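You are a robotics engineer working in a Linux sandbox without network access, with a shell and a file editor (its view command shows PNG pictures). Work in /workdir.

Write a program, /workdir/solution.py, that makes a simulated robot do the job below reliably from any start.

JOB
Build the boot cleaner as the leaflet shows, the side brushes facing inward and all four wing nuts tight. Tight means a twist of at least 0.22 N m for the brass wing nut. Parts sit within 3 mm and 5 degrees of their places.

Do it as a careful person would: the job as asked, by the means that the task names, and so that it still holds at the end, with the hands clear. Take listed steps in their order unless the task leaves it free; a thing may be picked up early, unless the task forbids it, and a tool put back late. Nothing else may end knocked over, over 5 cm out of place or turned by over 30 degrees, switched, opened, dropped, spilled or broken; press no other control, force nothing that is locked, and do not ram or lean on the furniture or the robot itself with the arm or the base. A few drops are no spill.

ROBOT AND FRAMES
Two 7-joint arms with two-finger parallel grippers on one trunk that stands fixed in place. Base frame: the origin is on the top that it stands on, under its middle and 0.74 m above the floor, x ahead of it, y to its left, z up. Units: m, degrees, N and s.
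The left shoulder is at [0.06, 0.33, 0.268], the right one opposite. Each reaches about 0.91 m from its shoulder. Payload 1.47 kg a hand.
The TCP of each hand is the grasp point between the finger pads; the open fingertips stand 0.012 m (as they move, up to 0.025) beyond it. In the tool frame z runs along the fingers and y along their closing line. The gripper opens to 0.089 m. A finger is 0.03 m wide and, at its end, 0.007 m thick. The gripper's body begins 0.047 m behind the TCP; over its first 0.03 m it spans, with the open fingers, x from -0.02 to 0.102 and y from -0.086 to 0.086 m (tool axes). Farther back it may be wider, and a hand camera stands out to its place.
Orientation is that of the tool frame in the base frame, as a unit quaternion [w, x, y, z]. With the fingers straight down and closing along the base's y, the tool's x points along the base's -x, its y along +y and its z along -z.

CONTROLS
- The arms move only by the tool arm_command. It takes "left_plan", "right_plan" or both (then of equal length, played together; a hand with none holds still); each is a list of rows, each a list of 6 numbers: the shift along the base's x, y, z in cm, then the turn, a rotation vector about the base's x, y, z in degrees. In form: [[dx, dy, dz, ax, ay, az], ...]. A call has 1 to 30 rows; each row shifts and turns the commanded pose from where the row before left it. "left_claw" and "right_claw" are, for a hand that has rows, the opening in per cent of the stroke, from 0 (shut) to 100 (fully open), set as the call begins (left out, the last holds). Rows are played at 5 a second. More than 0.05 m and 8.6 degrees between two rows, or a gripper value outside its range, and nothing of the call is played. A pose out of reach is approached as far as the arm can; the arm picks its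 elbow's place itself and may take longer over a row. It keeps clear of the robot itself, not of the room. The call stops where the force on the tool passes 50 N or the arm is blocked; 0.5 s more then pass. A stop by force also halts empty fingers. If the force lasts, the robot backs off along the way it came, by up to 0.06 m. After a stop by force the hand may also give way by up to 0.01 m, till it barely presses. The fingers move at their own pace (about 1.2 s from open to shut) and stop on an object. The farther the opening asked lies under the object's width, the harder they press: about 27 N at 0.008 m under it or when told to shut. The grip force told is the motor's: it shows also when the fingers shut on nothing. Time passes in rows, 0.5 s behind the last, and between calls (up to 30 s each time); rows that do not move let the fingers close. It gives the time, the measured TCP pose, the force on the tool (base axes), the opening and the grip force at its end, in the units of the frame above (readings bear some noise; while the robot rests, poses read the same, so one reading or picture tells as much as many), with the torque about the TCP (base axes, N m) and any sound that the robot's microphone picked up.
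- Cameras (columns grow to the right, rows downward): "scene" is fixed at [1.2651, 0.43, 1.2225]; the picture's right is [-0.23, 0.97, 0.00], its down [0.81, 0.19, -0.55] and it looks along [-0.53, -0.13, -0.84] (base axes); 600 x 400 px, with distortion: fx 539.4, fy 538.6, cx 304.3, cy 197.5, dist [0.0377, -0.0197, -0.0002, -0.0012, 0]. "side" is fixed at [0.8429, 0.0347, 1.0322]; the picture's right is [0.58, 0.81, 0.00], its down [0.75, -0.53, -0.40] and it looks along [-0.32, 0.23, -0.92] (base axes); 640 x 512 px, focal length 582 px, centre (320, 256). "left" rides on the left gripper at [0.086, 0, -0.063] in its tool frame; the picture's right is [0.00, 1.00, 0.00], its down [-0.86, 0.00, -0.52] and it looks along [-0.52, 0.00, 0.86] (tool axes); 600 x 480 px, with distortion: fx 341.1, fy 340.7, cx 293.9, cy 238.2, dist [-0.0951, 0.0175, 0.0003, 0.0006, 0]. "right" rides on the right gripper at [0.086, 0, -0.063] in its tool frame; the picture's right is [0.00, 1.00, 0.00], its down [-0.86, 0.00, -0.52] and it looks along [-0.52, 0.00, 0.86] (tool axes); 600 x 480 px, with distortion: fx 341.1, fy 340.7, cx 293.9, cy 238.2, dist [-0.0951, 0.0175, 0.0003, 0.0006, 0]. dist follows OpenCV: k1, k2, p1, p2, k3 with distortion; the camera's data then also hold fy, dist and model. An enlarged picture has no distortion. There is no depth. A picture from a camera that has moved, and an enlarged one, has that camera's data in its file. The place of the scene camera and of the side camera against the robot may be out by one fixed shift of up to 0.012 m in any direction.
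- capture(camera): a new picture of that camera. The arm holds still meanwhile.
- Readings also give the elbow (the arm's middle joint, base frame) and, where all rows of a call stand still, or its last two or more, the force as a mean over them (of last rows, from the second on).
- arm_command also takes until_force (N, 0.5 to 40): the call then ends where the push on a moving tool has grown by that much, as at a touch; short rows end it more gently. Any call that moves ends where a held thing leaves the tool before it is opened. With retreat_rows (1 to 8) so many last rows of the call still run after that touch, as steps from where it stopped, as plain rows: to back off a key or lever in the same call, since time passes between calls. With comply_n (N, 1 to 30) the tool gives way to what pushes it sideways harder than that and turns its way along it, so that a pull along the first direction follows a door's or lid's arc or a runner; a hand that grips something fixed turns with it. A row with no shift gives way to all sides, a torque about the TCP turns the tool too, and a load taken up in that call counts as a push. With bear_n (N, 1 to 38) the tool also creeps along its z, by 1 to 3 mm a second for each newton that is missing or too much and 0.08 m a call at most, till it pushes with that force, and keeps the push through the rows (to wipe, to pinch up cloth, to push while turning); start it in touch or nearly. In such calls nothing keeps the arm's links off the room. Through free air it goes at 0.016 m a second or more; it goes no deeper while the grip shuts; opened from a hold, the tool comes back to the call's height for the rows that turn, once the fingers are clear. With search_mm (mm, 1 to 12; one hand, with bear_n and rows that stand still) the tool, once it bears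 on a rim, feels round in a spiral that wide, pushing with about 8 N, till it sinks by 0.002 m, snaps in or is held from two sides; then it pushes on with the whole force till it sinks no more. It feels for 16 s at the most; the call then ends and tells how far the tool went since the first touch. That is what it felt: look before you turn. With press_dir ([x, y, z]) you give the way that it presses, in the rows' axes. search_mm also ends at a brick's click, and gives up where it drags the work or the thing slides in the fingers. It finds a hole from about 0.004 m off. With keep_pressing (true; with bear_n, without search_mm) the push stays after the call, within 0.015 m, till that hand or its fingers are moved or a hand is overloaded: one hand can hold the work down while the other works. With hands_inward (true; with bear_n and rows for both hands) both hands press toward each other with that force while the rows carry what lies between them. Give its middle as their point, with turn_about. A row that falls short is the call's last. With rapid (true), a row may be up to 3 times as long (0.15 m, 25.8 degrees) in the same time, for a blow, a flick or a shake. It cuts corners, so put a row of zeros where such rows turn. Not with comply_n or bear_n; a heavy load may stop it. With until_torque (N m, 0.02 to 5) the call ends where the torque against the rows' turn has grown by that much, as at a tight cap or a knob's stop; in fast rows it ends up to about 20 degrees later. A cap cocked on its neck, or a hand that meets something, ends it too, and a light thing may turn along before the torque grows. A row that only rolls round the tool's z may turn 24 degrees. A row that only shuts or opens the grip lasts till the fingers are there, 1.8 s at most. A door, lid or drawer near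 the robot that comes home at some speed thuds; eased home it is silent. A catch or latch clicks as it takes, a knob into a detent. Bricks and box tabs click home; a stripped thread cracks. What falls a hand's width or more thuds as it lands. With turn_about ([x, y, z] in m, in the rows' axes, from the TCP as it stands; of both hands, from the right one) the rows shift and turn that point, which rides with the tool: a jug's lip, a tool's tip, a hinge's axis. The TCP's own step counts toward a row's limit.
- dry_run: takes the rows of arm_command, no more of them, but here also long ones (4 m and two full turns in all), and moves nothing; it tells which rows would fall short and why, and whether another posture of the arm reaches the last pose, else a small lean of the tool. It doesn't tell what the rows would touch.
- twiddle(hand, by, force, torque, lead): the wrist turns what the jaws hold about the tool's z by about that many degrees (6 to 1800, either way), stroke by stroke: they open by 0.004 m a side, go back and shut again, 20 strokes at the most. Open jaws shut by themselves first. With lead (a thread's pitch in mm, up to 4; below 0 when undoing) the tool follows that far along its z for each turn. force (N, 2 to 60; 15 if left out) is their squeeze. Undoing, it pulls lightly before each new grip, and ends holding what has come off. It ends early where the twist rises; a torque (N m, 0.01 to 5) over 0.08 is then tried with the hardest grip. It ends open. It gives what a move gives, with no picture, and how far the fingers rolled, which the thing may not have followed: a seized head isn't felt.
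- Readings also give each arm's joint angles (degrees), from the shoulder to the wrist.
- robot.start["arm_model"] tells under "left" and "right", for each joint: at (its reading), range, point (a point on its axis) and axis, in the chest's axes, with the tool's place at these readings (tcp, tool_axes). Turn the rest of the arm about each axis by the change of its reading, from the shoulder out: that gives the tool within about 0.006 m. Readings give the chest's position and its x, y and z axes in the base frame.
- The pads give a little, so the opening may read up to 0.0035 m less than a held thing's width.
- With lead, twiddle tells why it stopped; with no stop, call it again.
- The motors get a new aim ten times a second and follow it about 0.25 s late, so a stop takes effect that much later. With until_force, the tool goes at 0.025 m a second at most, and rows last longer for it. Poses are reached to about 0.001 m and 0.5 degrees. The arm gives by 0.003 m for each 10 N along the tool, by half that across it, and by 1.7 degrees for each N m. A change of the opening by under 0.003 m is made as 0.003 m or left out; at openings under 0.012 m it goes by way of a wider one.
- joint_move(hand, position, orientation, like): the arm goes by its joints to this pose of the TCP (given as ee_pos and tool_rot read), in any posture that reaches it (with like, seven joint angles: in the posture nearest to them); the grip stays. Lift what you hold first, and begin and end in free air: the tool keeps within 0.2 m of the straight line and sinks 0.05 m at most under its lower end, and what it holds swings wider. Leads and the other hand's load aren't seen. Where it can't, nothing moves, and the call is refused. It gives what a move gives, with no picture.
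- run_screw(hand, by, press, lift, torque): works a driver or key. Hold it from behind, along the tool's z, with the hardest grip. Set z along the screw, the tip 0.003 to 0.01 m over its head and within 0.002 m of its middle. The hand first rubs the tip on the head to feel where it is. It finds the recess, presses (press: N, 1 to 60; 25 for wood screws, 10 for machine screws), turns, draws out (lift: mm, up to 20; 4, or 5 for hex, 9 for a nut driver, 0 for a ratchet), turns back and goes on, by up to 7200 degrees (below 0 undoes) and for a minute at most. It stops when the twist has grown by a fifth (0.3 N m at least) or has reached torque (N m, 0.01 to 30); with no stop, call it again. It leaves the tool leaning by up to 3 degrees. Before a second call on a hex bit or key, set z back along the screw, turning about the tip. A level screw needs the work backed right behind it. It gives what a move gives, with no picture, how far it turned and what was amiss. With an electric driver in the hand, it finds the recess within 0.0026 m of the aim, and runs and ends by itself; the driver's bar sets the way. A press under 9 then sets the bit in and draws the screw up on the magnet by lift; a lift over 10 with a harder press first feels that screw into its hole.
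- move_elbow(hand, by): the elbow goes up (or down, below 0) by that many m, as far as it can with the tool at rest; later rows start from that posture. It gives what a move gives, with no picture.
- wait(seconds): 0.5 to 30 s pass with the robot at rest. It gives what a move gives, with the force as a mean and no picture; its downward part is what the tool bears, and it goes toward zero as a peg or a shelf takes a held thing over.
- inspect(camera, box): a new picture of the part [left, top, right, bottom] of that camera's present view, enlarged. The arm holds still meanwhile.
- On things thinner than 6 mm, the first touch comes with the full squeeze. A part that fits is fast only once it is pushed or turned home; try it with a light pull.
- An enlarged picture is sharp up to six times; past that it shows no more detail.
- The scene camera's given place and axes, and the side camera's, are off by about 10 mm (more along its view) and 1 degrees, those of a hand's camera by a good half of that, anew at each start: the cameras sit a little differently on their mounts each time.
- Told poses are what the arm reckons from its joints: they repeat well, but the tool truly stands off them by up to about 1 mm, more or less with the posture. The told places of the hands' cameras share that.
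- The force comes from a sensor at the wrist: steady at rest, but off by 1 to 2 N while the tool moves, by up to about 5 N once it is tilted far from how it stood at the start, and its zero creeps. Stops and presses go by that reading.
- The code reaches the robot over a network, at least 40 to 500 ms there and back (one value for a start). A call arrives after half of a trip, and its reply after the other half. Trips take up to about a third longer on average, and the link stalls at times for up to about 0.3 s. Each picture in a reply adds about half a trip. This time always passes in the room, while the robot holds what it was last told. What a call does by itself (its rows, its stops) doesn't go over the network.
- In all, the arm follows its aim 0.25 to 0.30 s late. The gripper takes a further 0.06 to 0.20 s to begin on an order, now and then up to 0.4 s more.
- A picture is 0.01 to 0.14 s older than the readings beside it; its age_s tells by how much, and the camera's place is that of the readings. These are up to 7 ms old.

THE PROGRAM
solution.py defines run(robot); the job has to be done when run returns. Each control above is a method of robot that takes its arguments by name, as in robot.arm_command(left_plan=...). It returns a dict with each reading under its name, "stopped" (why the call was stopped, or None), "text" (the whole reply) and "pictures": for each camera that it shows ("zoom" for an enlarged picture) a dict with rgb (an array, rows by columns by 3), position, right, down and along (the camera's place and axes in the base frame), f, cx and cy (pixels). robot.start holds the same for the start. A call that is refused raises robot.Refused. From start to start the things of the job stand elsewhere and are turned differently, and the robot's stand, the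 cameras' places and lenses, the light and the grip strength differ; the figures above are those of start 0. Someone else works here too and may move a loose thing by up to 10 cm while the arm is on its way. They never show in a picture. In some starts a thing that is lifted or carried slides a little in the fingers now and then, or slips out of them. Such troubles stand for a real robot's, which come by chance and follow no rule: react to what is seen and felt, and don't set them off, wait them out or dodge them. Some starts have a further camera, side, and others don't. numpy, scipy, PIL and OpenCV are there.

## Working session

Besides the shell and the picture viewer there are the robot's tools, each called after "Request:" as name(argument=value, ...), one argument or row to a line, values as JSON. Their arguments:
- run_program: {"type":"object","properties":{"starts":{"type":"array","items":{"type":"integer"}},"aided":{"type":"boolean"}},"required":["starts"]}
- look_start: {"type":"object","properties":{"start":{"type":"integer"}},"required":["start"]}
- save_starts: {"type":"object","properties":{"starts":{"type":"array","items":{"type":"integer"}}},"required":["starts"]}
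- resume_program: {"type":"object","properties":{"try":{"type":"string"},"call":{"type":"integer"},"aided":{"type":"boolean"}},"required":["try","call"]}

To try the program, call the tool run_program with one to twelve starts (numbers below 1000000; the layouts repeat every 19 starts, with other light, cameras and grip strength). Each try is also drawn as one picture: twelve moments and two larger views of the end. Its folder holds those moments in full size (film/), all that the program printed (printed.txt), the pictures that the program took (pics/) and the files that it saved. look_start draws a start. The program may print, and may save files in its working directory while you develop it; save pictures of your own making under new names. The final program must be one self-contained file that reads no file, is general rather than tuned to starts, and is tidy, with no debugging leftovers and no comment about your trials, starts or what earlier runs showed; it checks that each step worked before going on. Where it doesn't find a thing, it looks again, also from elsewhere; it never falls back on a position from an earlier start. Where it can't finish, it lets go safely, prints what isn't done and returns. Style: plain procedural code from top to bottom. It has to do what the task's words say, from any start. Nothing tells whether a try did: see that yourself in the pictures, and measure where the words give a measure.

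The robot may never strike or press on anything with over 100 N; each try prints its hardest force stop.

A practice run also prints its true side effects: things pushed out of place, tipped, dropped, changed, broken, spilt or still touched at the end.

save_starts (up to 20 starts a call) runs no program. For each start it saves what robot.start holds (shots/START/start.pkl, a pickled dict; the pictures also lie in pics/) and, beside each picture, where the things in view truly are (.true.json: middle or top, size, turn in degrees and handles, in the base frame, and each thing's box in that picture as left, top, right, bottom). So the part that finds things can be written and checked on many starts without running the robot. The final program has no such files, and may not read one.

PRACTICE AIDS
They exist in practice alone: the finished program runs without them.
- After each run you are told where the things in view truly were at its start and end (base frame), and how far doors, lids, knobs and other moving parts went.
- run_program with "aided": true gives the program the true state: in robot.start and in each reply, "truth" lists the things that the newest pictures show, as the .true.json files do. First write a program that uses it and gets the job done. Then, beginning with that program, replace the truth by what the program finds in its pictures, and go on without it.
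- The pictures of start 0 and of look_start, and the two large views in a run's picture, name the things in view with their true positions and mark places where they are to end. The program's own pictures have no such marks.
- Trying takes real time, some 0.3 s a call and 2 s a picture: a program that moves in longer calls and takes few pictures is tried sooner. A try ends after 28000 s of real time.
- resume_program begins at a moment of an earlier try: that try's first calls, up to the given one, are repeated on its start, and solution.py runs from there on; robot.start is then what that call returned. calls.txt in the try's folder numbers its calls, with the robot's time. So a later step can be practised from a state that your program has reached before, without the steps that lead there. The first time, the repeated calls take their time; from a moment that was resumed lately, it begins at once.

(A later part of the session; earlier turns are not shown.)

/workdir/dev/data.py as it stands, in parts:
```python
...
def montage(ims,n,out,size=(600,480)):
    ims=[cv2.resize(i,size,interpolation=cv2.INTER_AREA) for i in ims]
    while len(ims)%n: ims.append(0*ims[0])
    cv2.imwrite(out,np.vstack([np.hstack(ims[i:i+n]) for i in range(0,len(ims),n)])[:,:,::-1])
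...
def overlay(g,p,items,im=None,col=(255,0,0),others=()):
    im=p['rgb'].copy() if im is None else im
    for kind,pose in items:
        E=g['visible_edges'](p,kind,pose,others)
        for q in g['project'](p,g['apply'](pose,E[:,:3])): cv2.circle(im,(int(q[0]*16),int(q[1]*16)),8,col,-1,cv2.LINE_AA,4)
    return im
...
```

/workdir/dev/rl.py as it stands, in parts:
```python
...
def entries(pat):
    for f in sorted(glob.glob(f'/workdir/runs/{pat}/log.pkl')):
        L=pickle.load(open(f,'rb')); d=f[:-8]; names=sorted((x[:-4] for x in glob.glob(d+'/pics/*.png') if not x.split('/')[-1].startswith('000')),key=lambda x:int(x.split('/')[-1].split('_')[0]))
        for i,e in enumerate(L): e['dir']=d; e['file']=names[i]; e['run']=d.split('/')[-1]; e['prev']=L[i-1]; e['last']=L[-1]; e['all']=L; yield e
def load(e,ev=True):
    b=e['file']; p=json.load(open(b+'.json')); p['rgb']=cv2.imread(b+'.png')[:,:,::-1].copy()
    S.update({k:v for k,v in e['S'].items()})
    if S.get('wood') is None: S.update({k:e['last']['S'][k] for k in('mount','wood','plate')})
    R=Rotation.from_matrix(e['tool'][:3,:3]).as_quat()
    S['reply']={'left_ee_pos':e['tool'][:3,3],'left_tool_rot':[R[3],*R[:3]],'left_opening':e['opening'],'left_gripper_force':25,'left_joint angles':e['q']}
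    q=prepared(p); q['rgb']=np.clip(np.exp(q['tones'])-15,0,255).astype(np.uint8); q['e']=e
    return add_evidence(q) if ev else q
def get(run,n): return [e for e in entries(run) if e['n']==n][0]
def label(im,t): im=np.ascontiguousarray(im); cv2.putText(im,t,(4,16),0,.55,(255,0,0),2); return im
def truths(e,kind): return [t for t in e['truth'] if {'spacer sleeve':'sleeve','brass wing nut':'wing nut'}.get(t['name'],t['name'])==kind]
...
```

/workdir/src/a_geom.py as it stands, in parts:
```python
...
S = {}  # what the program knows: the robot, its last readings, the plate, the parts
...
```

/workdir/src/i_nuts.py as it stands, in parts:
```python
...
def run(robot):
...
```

View /workdir/tmp/a.png

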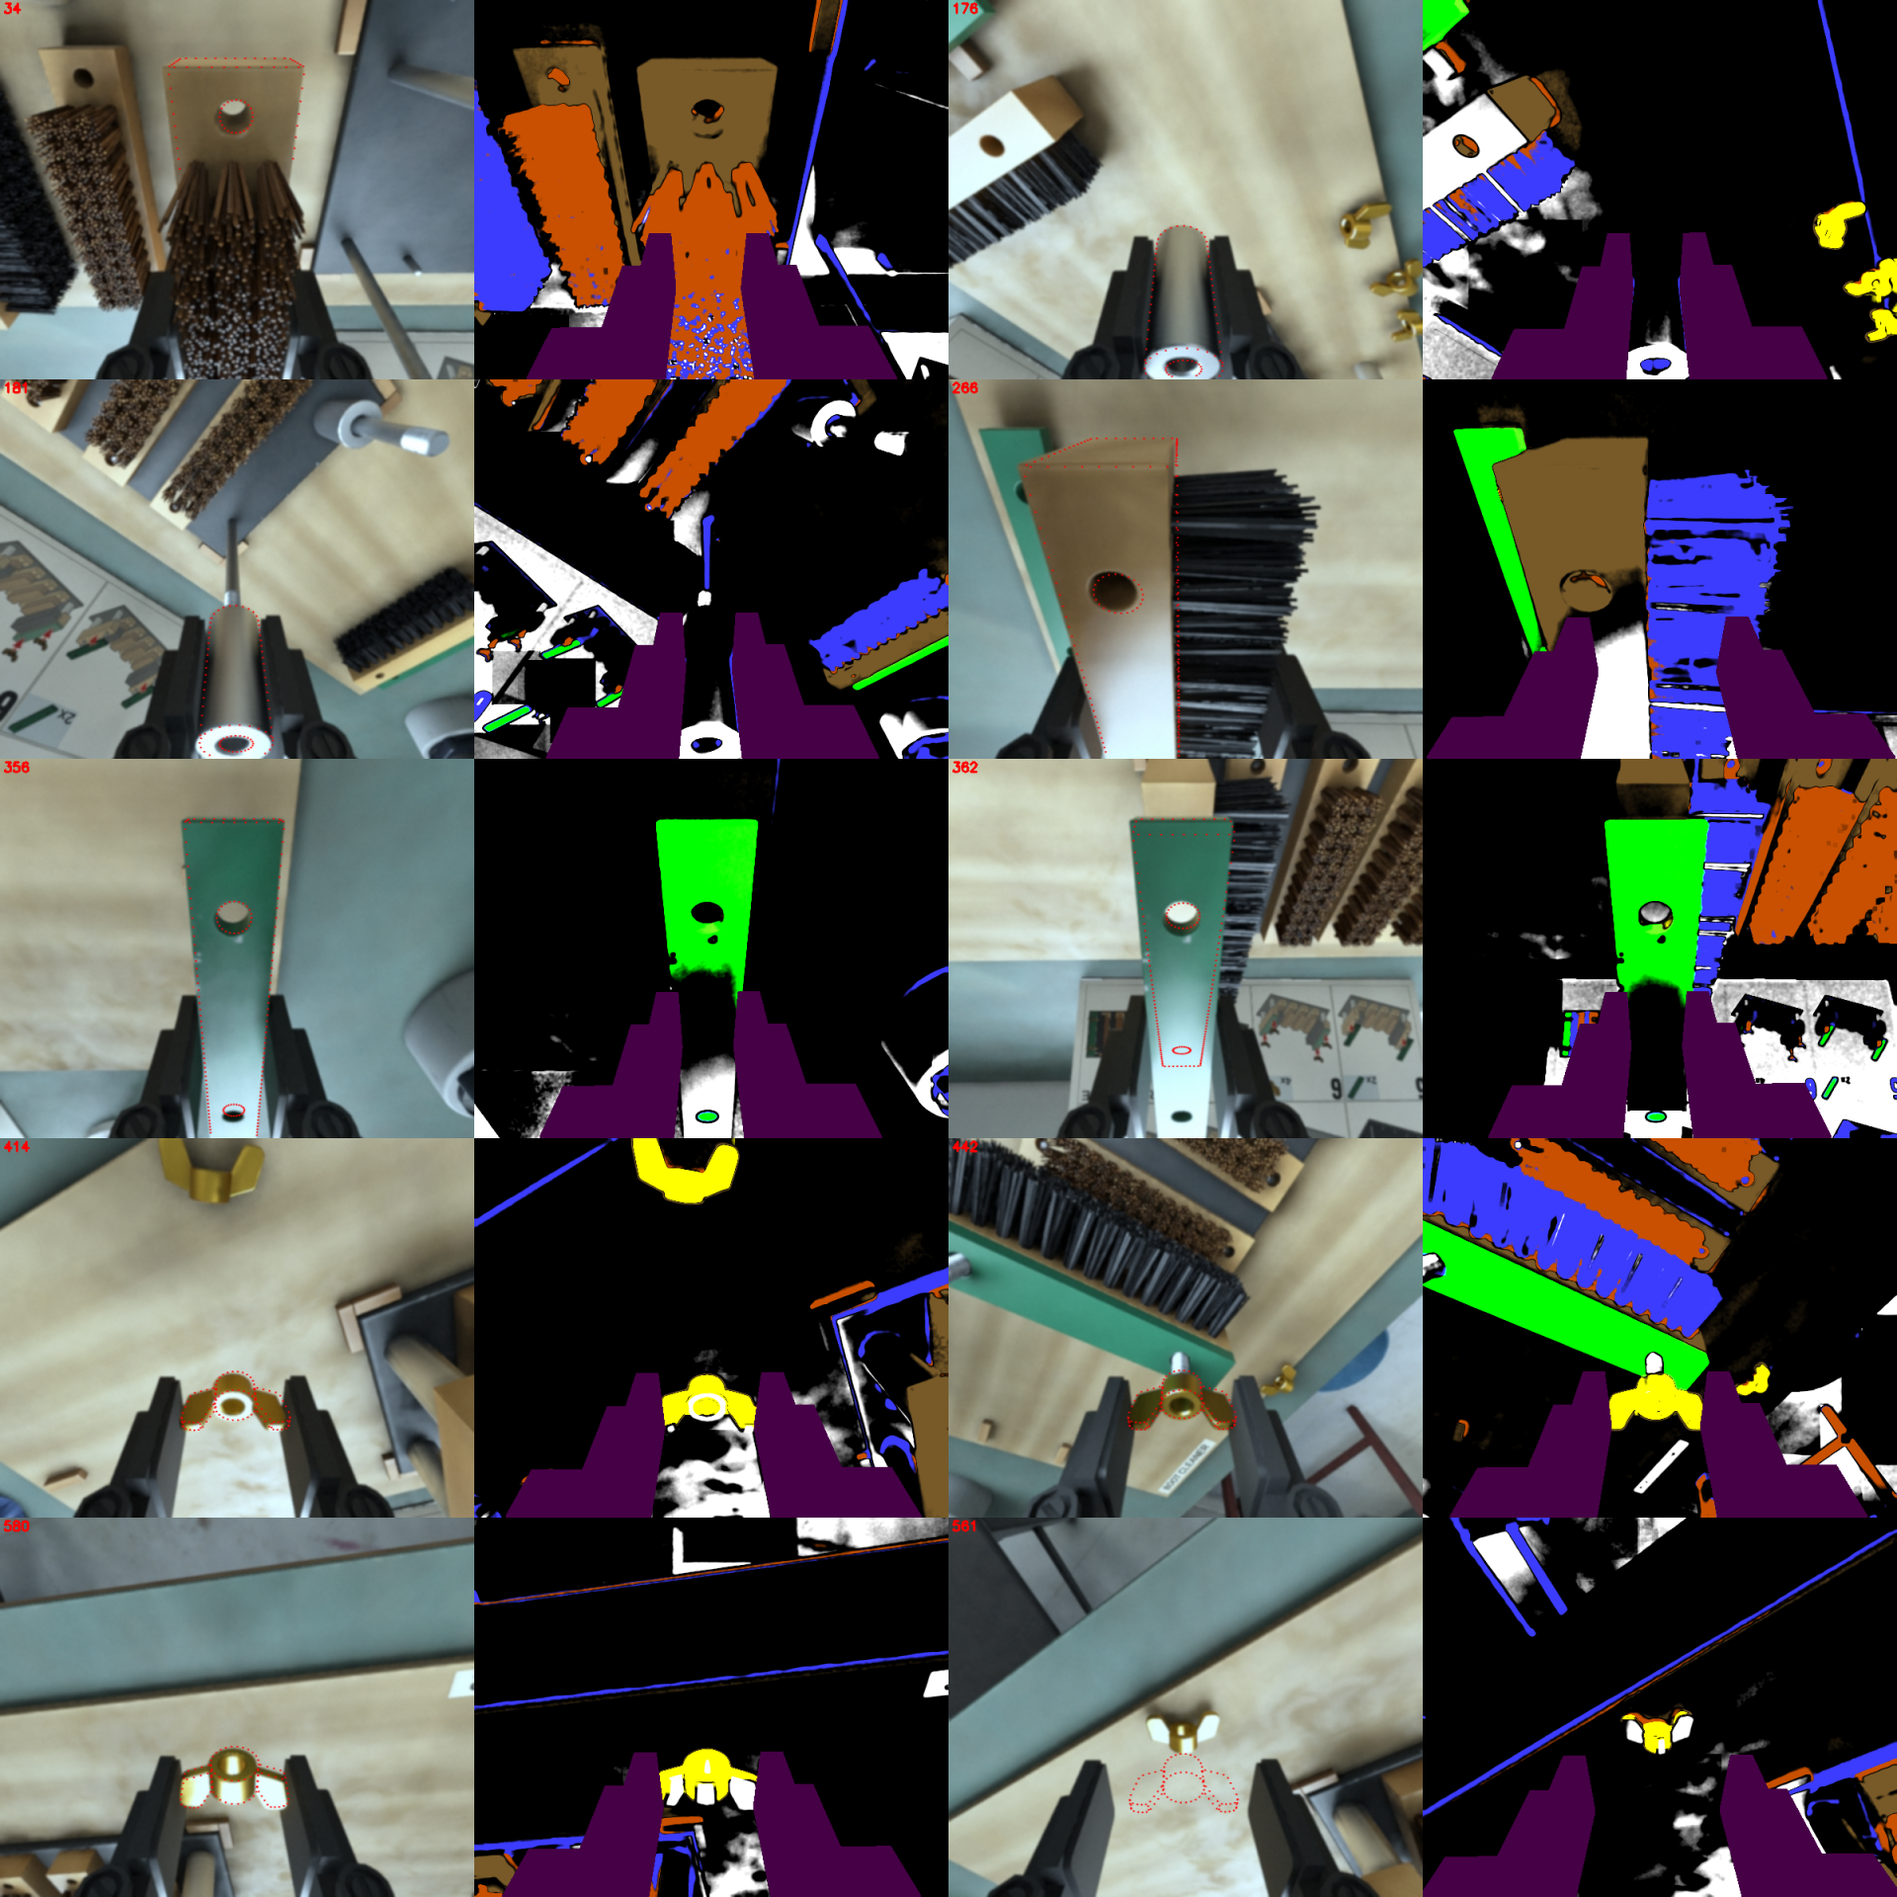

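```bash
cd /workdir && f(){ grep -v 'stroke\|touch\| sink' runs/016_start$1/dev.txt | cut -c1-170; }; echo == 1; f 1 | tail -n +26 | head -40; echo == 6; f 6 | head -44; echo == 12; f 12 | grep -A22 'located top rail' | tail -n +7 | head -30
```

```text
== 1
[140 164] pick sole brush [-175.3  -51.6   -7.4] -> tilt 30 yaw -24 w 30.0 proper True at [ 5.8  0.  35.8] F 22.9
[141 164] still_held True [17.7 -0.  42.3] err [  0.1  -1.1 -14.1] yaw 0.3 lean 16/0 o 0.03
[147 173] put_down sole brush [-199.8  -91.1  107.6] tilt 28
[153 178] located sole brush [-200.2  -78.9   11.2] err [-0.6 -0.3 -2.4] yaw -0.1 lean 0/0 clar [0.72, 0.73]
[159 187] pick sole brush [-199.7  -79.4   -7.4] -> tilt 0 yaw -19 w 30.0 proper True at [ 0.8 -0.  29.5] F 24.3
[160 187] still_held True [ 0.8 -0.  29.5] err [-1.   0.4 -2.8] yaw 0.2 lean 0/0 o 0.03
[165 194] still_held True [ 0.8 -0.  29.5] err [-0.5 -0.9 -3.5] yaw 0.4 lean 1/0 o 0.03
[168 197] offer (75, 0, 0, 90) drop 1
[173 202] seated True sole brush err [-0.5 -1.  -0.6] yaw -0.0 lean 0/0
[179 210] located sleeve [ 189.6 -110.2   16.8] err [-0.5 -1.1 -0.8] yaw -1.5 lean 0/0 clar [0.74, 0.89]
[185 223] pick sleeve [ 190.4 -109.5   -7.4] -> tilt 0 yaw -6 w 21.5 proper True at [ 0.2  0.2 36.8] F 27.0
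[186 223] still_held True [ 0.2  0.2 36.8] err [-0.9 -0.2 -1. ] yaw -1.5 lean 0/0 o 0.0215
[191 230] still_held True [ 0.2  0.2 36.8] err [-0.9  0.3 -0.7] yaw -2.1 lean 0/1 o 0.0215
[194 236] offer (-118, -50, 0, 0) drop 18
[199 241] seated True sleeve err [-0.8 -0.8 -0.6] yaw 53.0 lean 0/0
[205 249] located sleeve [-257.7 -102.8   17.9] err [-1.3  0.2  0.3] yaw 56.1 lean 0/0 clar [0.81, 0.86]
[211 260] pick sleeve [-257.3 -102.7   -7.4] -> tilt 0 yaw 4 w 21.5 proper True at [-0.8 -0.  36.3] F 22.7
[212 260] still_held True [-0.8 -0.  36.3] err [-1.1  0.5  0.1] yaw 56.1 lean 0/0 o 0.0215
[217 267] still_held True [-0.8 -0.  36.3] err [-1.6 -0.2 -0.2] yaw 55.8 lean 0/1 o 0.0215
[223 276] offer (-118, 50, 0, 0) drop 19
[228 281] seated True sleeve err [-0.4 -1.  -0.6] yaw 68.0 lean 0/0
[234 288] located sleeve [ 259.8 -132.6   15.6] err [-1.1 -0.2 -2. ] yaw 71.3 lean 0/0 clar [0.74, 0.87]
[240 298] pick sleeve [ 259.7 -132.6   -7.4] -> tilt 15 yaw 7 w 21.5 proper True at [-6.   0.1 38.9] F 27.6
[241 298] still_held True [-6.   0.1 38.9] err [-1.2 -0.9 -3. ] yaw 71.3 lean 0/0 o 0.0215
[242 301]     STOP stopped in row 7 (left hand): the held thing left the tool; the commanded pose is now the measured one ['glide', 'travel', 'offer'] [ 232.4 -112.7  171
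[242 301] offer FAILED
[250 312] located sleeve [-326.  -119.3   17.2] err [-2.   0.3 -0.4] yaw 48.7 lean 1/0 clar [0.79, 0.91]
[257 324] pick sleeve [-325.  -119.7   -7.4] -> tilt 0 yaw -2 w 21.5 proper True at [ 0.2  0.2 37. ] F 27.9
[258 324] still_held True [ 0.2  0.2 37. ] err [-1.   0.8 -1. ] yaw 48.7 lean 1/0 o 0.0215
[263 331] still_held True [ 0.2  0.2 37. ] err [-1.1 -1.3  0. ] yaw 48.1 lean 0/1 o 0.0215
[269 340] offer (118, -50, 0, 0) drop 18
[274 344] seated True sleeve err [-0.7 -1.  -0.6] yaw 25.0 lean 0/0
[316 389] search sleeve False
== 6
[21 25] calibrate True [-1.5  1.9 -2.4  0.2 -0.6  0.1] so[189.  16.] so[252.  16.] sl[ 249. -119.] sl[204. -95.] si[338.  16.] to[394.  18.] wi[   7. -199.] wi[ 109. -193
[27 36] located sole brush [189.6  15.1  13.3] err [-0.5 -0.2  0.3] yaw 0.1 lean 0/0 clar [0.62, 0.75]
[33 45] pick sole brush [189.4  15.7  -8.1] -> tilt 0 yaw -59 w 30.0 proper True at [ 0.6 -0.  29.9] F 23.5
[34 45] still_held True [ 0.6 -0.  29.9] err [-0.1  0.7  0.3] yaw -0.2 lean 0/0 o 0.03
[39 53] still_held True [ 0.6 -0.  29.9] err [-0.3  0.4  0.4] yaw -0.2 lean 0/0 o 0.03
[42 57] offer (-25, 0, 0, 90) drop 0
[47 63] seated True sole brush err [-0.4  0.3  0.1] yaw 0.0 lean 0/0
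[55 70] located sole brush [-190.2   15.6   12.1] err [-0.2  0.5 -0.9] yaw -0.0 lean 0/0 clar [0.77, 0.76]
[62 80] pick sole brush [-190.2   15.6   -8.9] -> tilt 0 yaw -11 w 30.0 proper True at [-15.4   0.   29.5] F 27.5
[63 80] still_held True [-15.4   0.   29.5] err [-0.9  0.8 -1.1] yaw -0.2 lean 0/0 o 0.03
[65 85]     STOP stopped in row 6 (left hand): the held thing left the tool; the commanded pose is now the measured one ['glide', 'travel', 'offer'] [-86.5  -6.5 160.9] F
[65 85] offer FAILED
[71 94] located sole brush [251.4  15.3  13.4] err [-0.9 -0.3  0.5] yaw 0.3 lean 0/0 clar [0.57, 0.74]
[77 102] pick sole brush [250.3  15.   -8.1] -> tilt 0 yaw -62 w 30.0 proper True at [-0.5  0.  29.9] F 23.9
[78 102] still_held True [-0.5  0.  29.9] err [-0.2 -0.1  1. ] yaw 0.5 lean 1/0 o 0.03
[83 110] still_held True [-0.5  0.  29.9] err [0.  0.2 0.2] yaw -0.0 lean 0/1 o 0.03
[88 116] offer (25, 0, 0, 90) drop 0
[93 122] seated True sole brush err [-1.1 -0.3  0.1] yaw 0.0 lean 0/0
[100 130] located sole brush [-259.9   15.9   11.5] err [-1.7  0.5 -1.5] yaw 0.1 lean 0/0 clar [0.89, 0.83]
[105 136] pick sole brush [-259.8   16.    -9.5] -> None F 0.1
[111 142] located sole brush [-260.2   15.6   12. ] err [-0.7  0.  -0.9] yaw -0.1 lean 0/0 clar [0.91, 0.83]
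[116 148] pick sole brush [-260.1   15.6   -9. ] -> None F 0.0
[122 153] located sole brush [-264.6   15.4   13.9] err [-0.7 -0.2  1. ] yaw -0.1 lean 0/0 clar [0.88, 0.82]
[127 159] pick sole brush [-264.5   15.3   -7.1] -> None F 0.0
[133 166] located sole brush [-264.6   15.4   13.4] err [-0.7 -0.3  0.5] yaw -0.1 lean 0/0 clar [0.88, 0.82]
[138 172] pick sole brush [-264.6   15.3   -7.5] -> None F 0.1
[144 177] located sole brush [-263.5   15.5   13.2] err [0.1 0.6 0.3] yaw -0.4 lean 0/0 clar [0.9, 0.81]
[149 183] pick sole brush [-263.4   15.4   -7.8] -> None F 0.1
[155 189] located sole brush [-263.8   15.1   13.8] err [0.1 0.1 0.8] yaw -0.5 lean 0/0 clar [0.87, 0.81]
[160 195] pick sole brush [-263.7   15.2   -7.2] -> None F 0.1
[166 200] located sole brush [-263.6   15.3   13.5] err [0.1 0.4 0.5] yaw -0.3 lean 0/0 clar [0.87, 0.81]
[171 206] pick sole brush [-263.5   15.4   -7.5] -> None F 0.0
[177 212] located sole brush [-263.6   15.4   13.3] err [0.  0.4 0.4] yaw -0.4 lean 0/0 clar [0.9, 0.82]
[182 218] pick sole brush [-263.5   15.3   -7.7] -> None F 0.0
[188 224] located sole brush [-263.5   15.2   13.7] err [0.2 0.4 0.8] yaw -0.4 lean 0/0 clar [0.88, 0.8]
[193 231] pick sole brush [-263.4   15.2   -7.3] -> None F 0.1
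[199 236] located sole brush [-263.4   15.2   13.5] err [0.3 0.5 0.6] yaw -0.4 lean 0/0 clar [0.88, 0.81]
[204 242] pick sole brush [-263.3   15.3   -7.5] -> None F 0.1
[210 248] located sole brush [-263.7   15.2   14.2] err [0.  0.3 1.2] yaw -0.2 lean 0/0 clar [0.85, 0.79]
[215 254] pick sole brush [-263.7   15.2   -6.8] -> None F 0.0
[221 259] located sole brush [-263.5   15.    13.8] err [0.3 0.2 0.9] yaw -0.3 lean 0/0 clar [0.86, 0.8]
[226 265] pick sole brush [-263.5   15.1   -7.2] -> None F 0.0
[232 271] located sole brush [-263.4   15.3   13.4] err [0.3 0.5 0.4] yaw -0.5 lean 0/0 clar [0.86, 0.8]
[237 277] pick sole brush [-263.3   15.3   -7.6] -> None F 0.0
== 12
[546 840] pick top rail [394.6  17.8  -7.8] -> None F 0.0
[550 845] pick top rail [391.6  15.8  -7.8] -> None F 0.0
[554 849] pick top rail [391.6  16.1  -7.8] -> None F 0.0
[558 854] pick top rail [391.4  16.1  -7.8] -> None F 0.0
[562 859] pick top rail [391.6  16.1  -7.8] -> None F 0.1
[566 863] pick top rail [391.8  16.2  -7.8] -> None F 0.1
[570 868] pick top rail [391.7  16.1  -7.8] -> None F 0.0
[574 873] pick top rail [391.9  15.4  -7.8] -> None F 0.0
[578 878] pick top rail [391.5  16.1  -7.8] -> None F 0.0
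[582 882] pick top rail [391.7  15.8  -7.8] -> None F 0.1
[586 887] pick top rail [391.8  16.1  -7.8] -> None F 0.1
[590 892] pick top rail [391.8  16.2  -7.8] -> None F 0.1
[594 897] pick top rail [391.8  16.3  -7.8] -> None F 0.0
[598 902] pick top rail [391.9  16.   -7.8] -> None F 0.1
[602 907] pick top rail [391.5  16.   -7.8] -> None F 0.1
```

```bash
cd /workdir && f(){ grep -v 'stroke' runs/016_start$1/dev.txt | cut -c1-200; }; f 1 | sed -n 14,42p; echo == 6; f 6 | grep -A3 '^\[100 '; cat > tmp/v2.py <<'E'
import sys; sys.path.insert(0,'/workdir/dev')
from rl import *
ims=[]
def show(run,n):
    e=get(run,n); p=load(e); h=e['held']
    im=overlay(g,p,[(q['kind'],q['pose']) for q in S['loose']]+([(h['kind'],e['tool']@h['pose'])] if h and 'still_held' in e['stack'] else []))
    ims.append(label(im,run[-3:]+' '+str(n)))
show('016_start6',100)
for e in entries('016_start1'):
    if 'search' in e['stack'] and any(t['tilt']>45 for t in truths(e,'sleeve')) and len(ims)<4: show('016_start1',e['n']); print(e['n'],[t for t in truths(e,'sleeve') if t['tilt']>45])
show('016_start1',141); show('016_start12',546)
montage(ims,3,'tmp/a.png',(600,480))
E
OMP_NUM_THREADS=1 python tmp/v2.py
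```

```text
[71 82] located sole brush [251.7  14.8  11.6] err [-0.9 -0.7 -2. ] yaw 0.3 lean 0/0 clar [0.56, 0.66]
[77 91] pick sole brush [251.8  15.2  -7.4] -> tilt 0 yaw -63 w 30.0 proper True at [ 0.7  0.  28.7] F 27.0
[78 91] still_held True [ 0.7  0.  28.7] err [-0.  -0.  -2.2] yaw -0.5 lean 0/0 o 0.03
[83 98] still_held True [ 0.7  0.  28.7] err [-1.1 -0.1 -1.9] yaw -0.0 lean 0/0 o 0.03
[84 100] sink left -0.1 at [25.5  0.8 27.1]
[85 101] sink left 0.4 at [24.9  1.3 27.6]
[85 101] offer (25, 0, 0, 90) drop 1
[90 106] seated True sole brush err [ 0.1 -1.3 -0.6] yaw -0.0 lean 0/0
[97 113] located sole brush [-251.6   15.1   12. ] err [-1.3 -0.1 -1.6] yaw -0.0 lean 0/0 clar [0.7, 0.74]
[103 122] pick sole brush [-251.6   15.1   -9. ] -> tilt 0 yaw -17 w 30.0 proper True at [ 0.6  0.  29.9] F 24.1
[104 122] still_held True [ 0.6  0.  29.9] err [-0.5 -0.1 -2. ] yaw -0.0 lean 0/0 o 0.03
[109 129] still_held True [ 0.6  0.  29.9] err [-0.7  0.2 -1.5] yaw -0.0 lean 0/0 o 0.03
[111 131] sink left 1.4 at [-74.7   0.5  28.6]
[112 132] sink left 1.4 at [-74.5   0.5  28.6]
[112 132] offer (-75, 0, 0, 90) drop 0
[117 137] seated True sole brush err [-1.7  0.  -0.6] yaw -0.0 lean 0/0
[123 142] located sole brush [-172.3   -4.2   -2.9] err [-32.5  35.3 -16.5] yaw -0.9 lean 0/0 clar [0.05, 0.5]
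[123 142] pick sole brush [-188.6   13.   -17. ] -> None F 0.0
[126 145] search sole brush True
[133 153] located sole brush [-174.8  -51.4   12.2] err [-1.   0.1 -1.3] yaw 0.1 lean 0/0 clar [0.64, 0.56]
[140 164] pick sole brush [-175.3  -51.6   -7.4] -> tilt 30 yaw -24 w 30.0 proper True at [ 5.8  0.  35.8] F 22.9
[141 164] still_held True [17.7 -0.  42.3] err [  0.1  -1.1 -14.1] yaw 0.3 lean 16/0 o 0.03
[145 170] sink left -1.1 at [-199.6  -90.    56.4]
[147 173] put_down sole brush [-199.8  -91.1  107.6] tilt 28
[153 178] located sole brush [-200.2  -78.9   11.2] err [-0.6 -0.3 -2.4] yaw -0.1 lean 0/0 clar [0.72, 0.73]
[159 187] pick sole brush [-199.7  -79.4   -7.4] -> tilt 0 yaw -19 w 30.0 proper True at [ 0.8 -0.  29.5] F 24.3
[160 187] still_held True [ 0.8 -0.  29.5] err [-1.   0.4 -2.8] yaw 0.2 lean 0/0 o 0.03
[165 194] still_held True [ 0.8 -0.  29.5] err [-0.5 -0.9 -3.5] yaw 0.4 lean 1/0 o 0.03
[167 197] sink left 0.3 at [75.5  0.4 27.6]
== 6
[100 130] located sole brush [-259.9   15.9   11.5] err [-1.7  0.5 -1.5] yaw 0.1 lean 0/0 clar [0.89, 0.83]
[104 135]     touch ['glide', 'lower', 'pick'] [-260.4    1.2   56.8] F [-1.0, 0.1, 1.7] M 0.03
[105 136] pick sole brush [-259.8   16.    -9.5] -> None F 0.1
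[111 142] located sole brush [-260.2   15.6   12. ] err [-0.7  0.  -0.9] yaw -0.1 lean 0/0 clar [0.91, 0.83]
277 [{'name': 'spacer sleeve', 'centre': [0.844, 0.45, 0.02], 'size': [0.022, 0.022, 0.05], 'yaw': 105.0, 'tilt': 90, 'foot_top_z': [0.009, 0.032]}]
280 [{'name': 'spacer sleeve', 'centre': [0.844, 0.45, 0.02], 'size': [0.022, 0.022, 0.05], 'yaw': 105.0, 'tilt': 90, 'foot_top_z': [0.009, 0.032]}]
283 [{'name': 'spacer sleeve', 'centre': [0.844, 0.45, 0.02], 'size': [0.022, 0.022, 0.05], 'yaw': 105.0, 'tilt': 90, 'foot_top_z': [0.009, 0.032]}]
```

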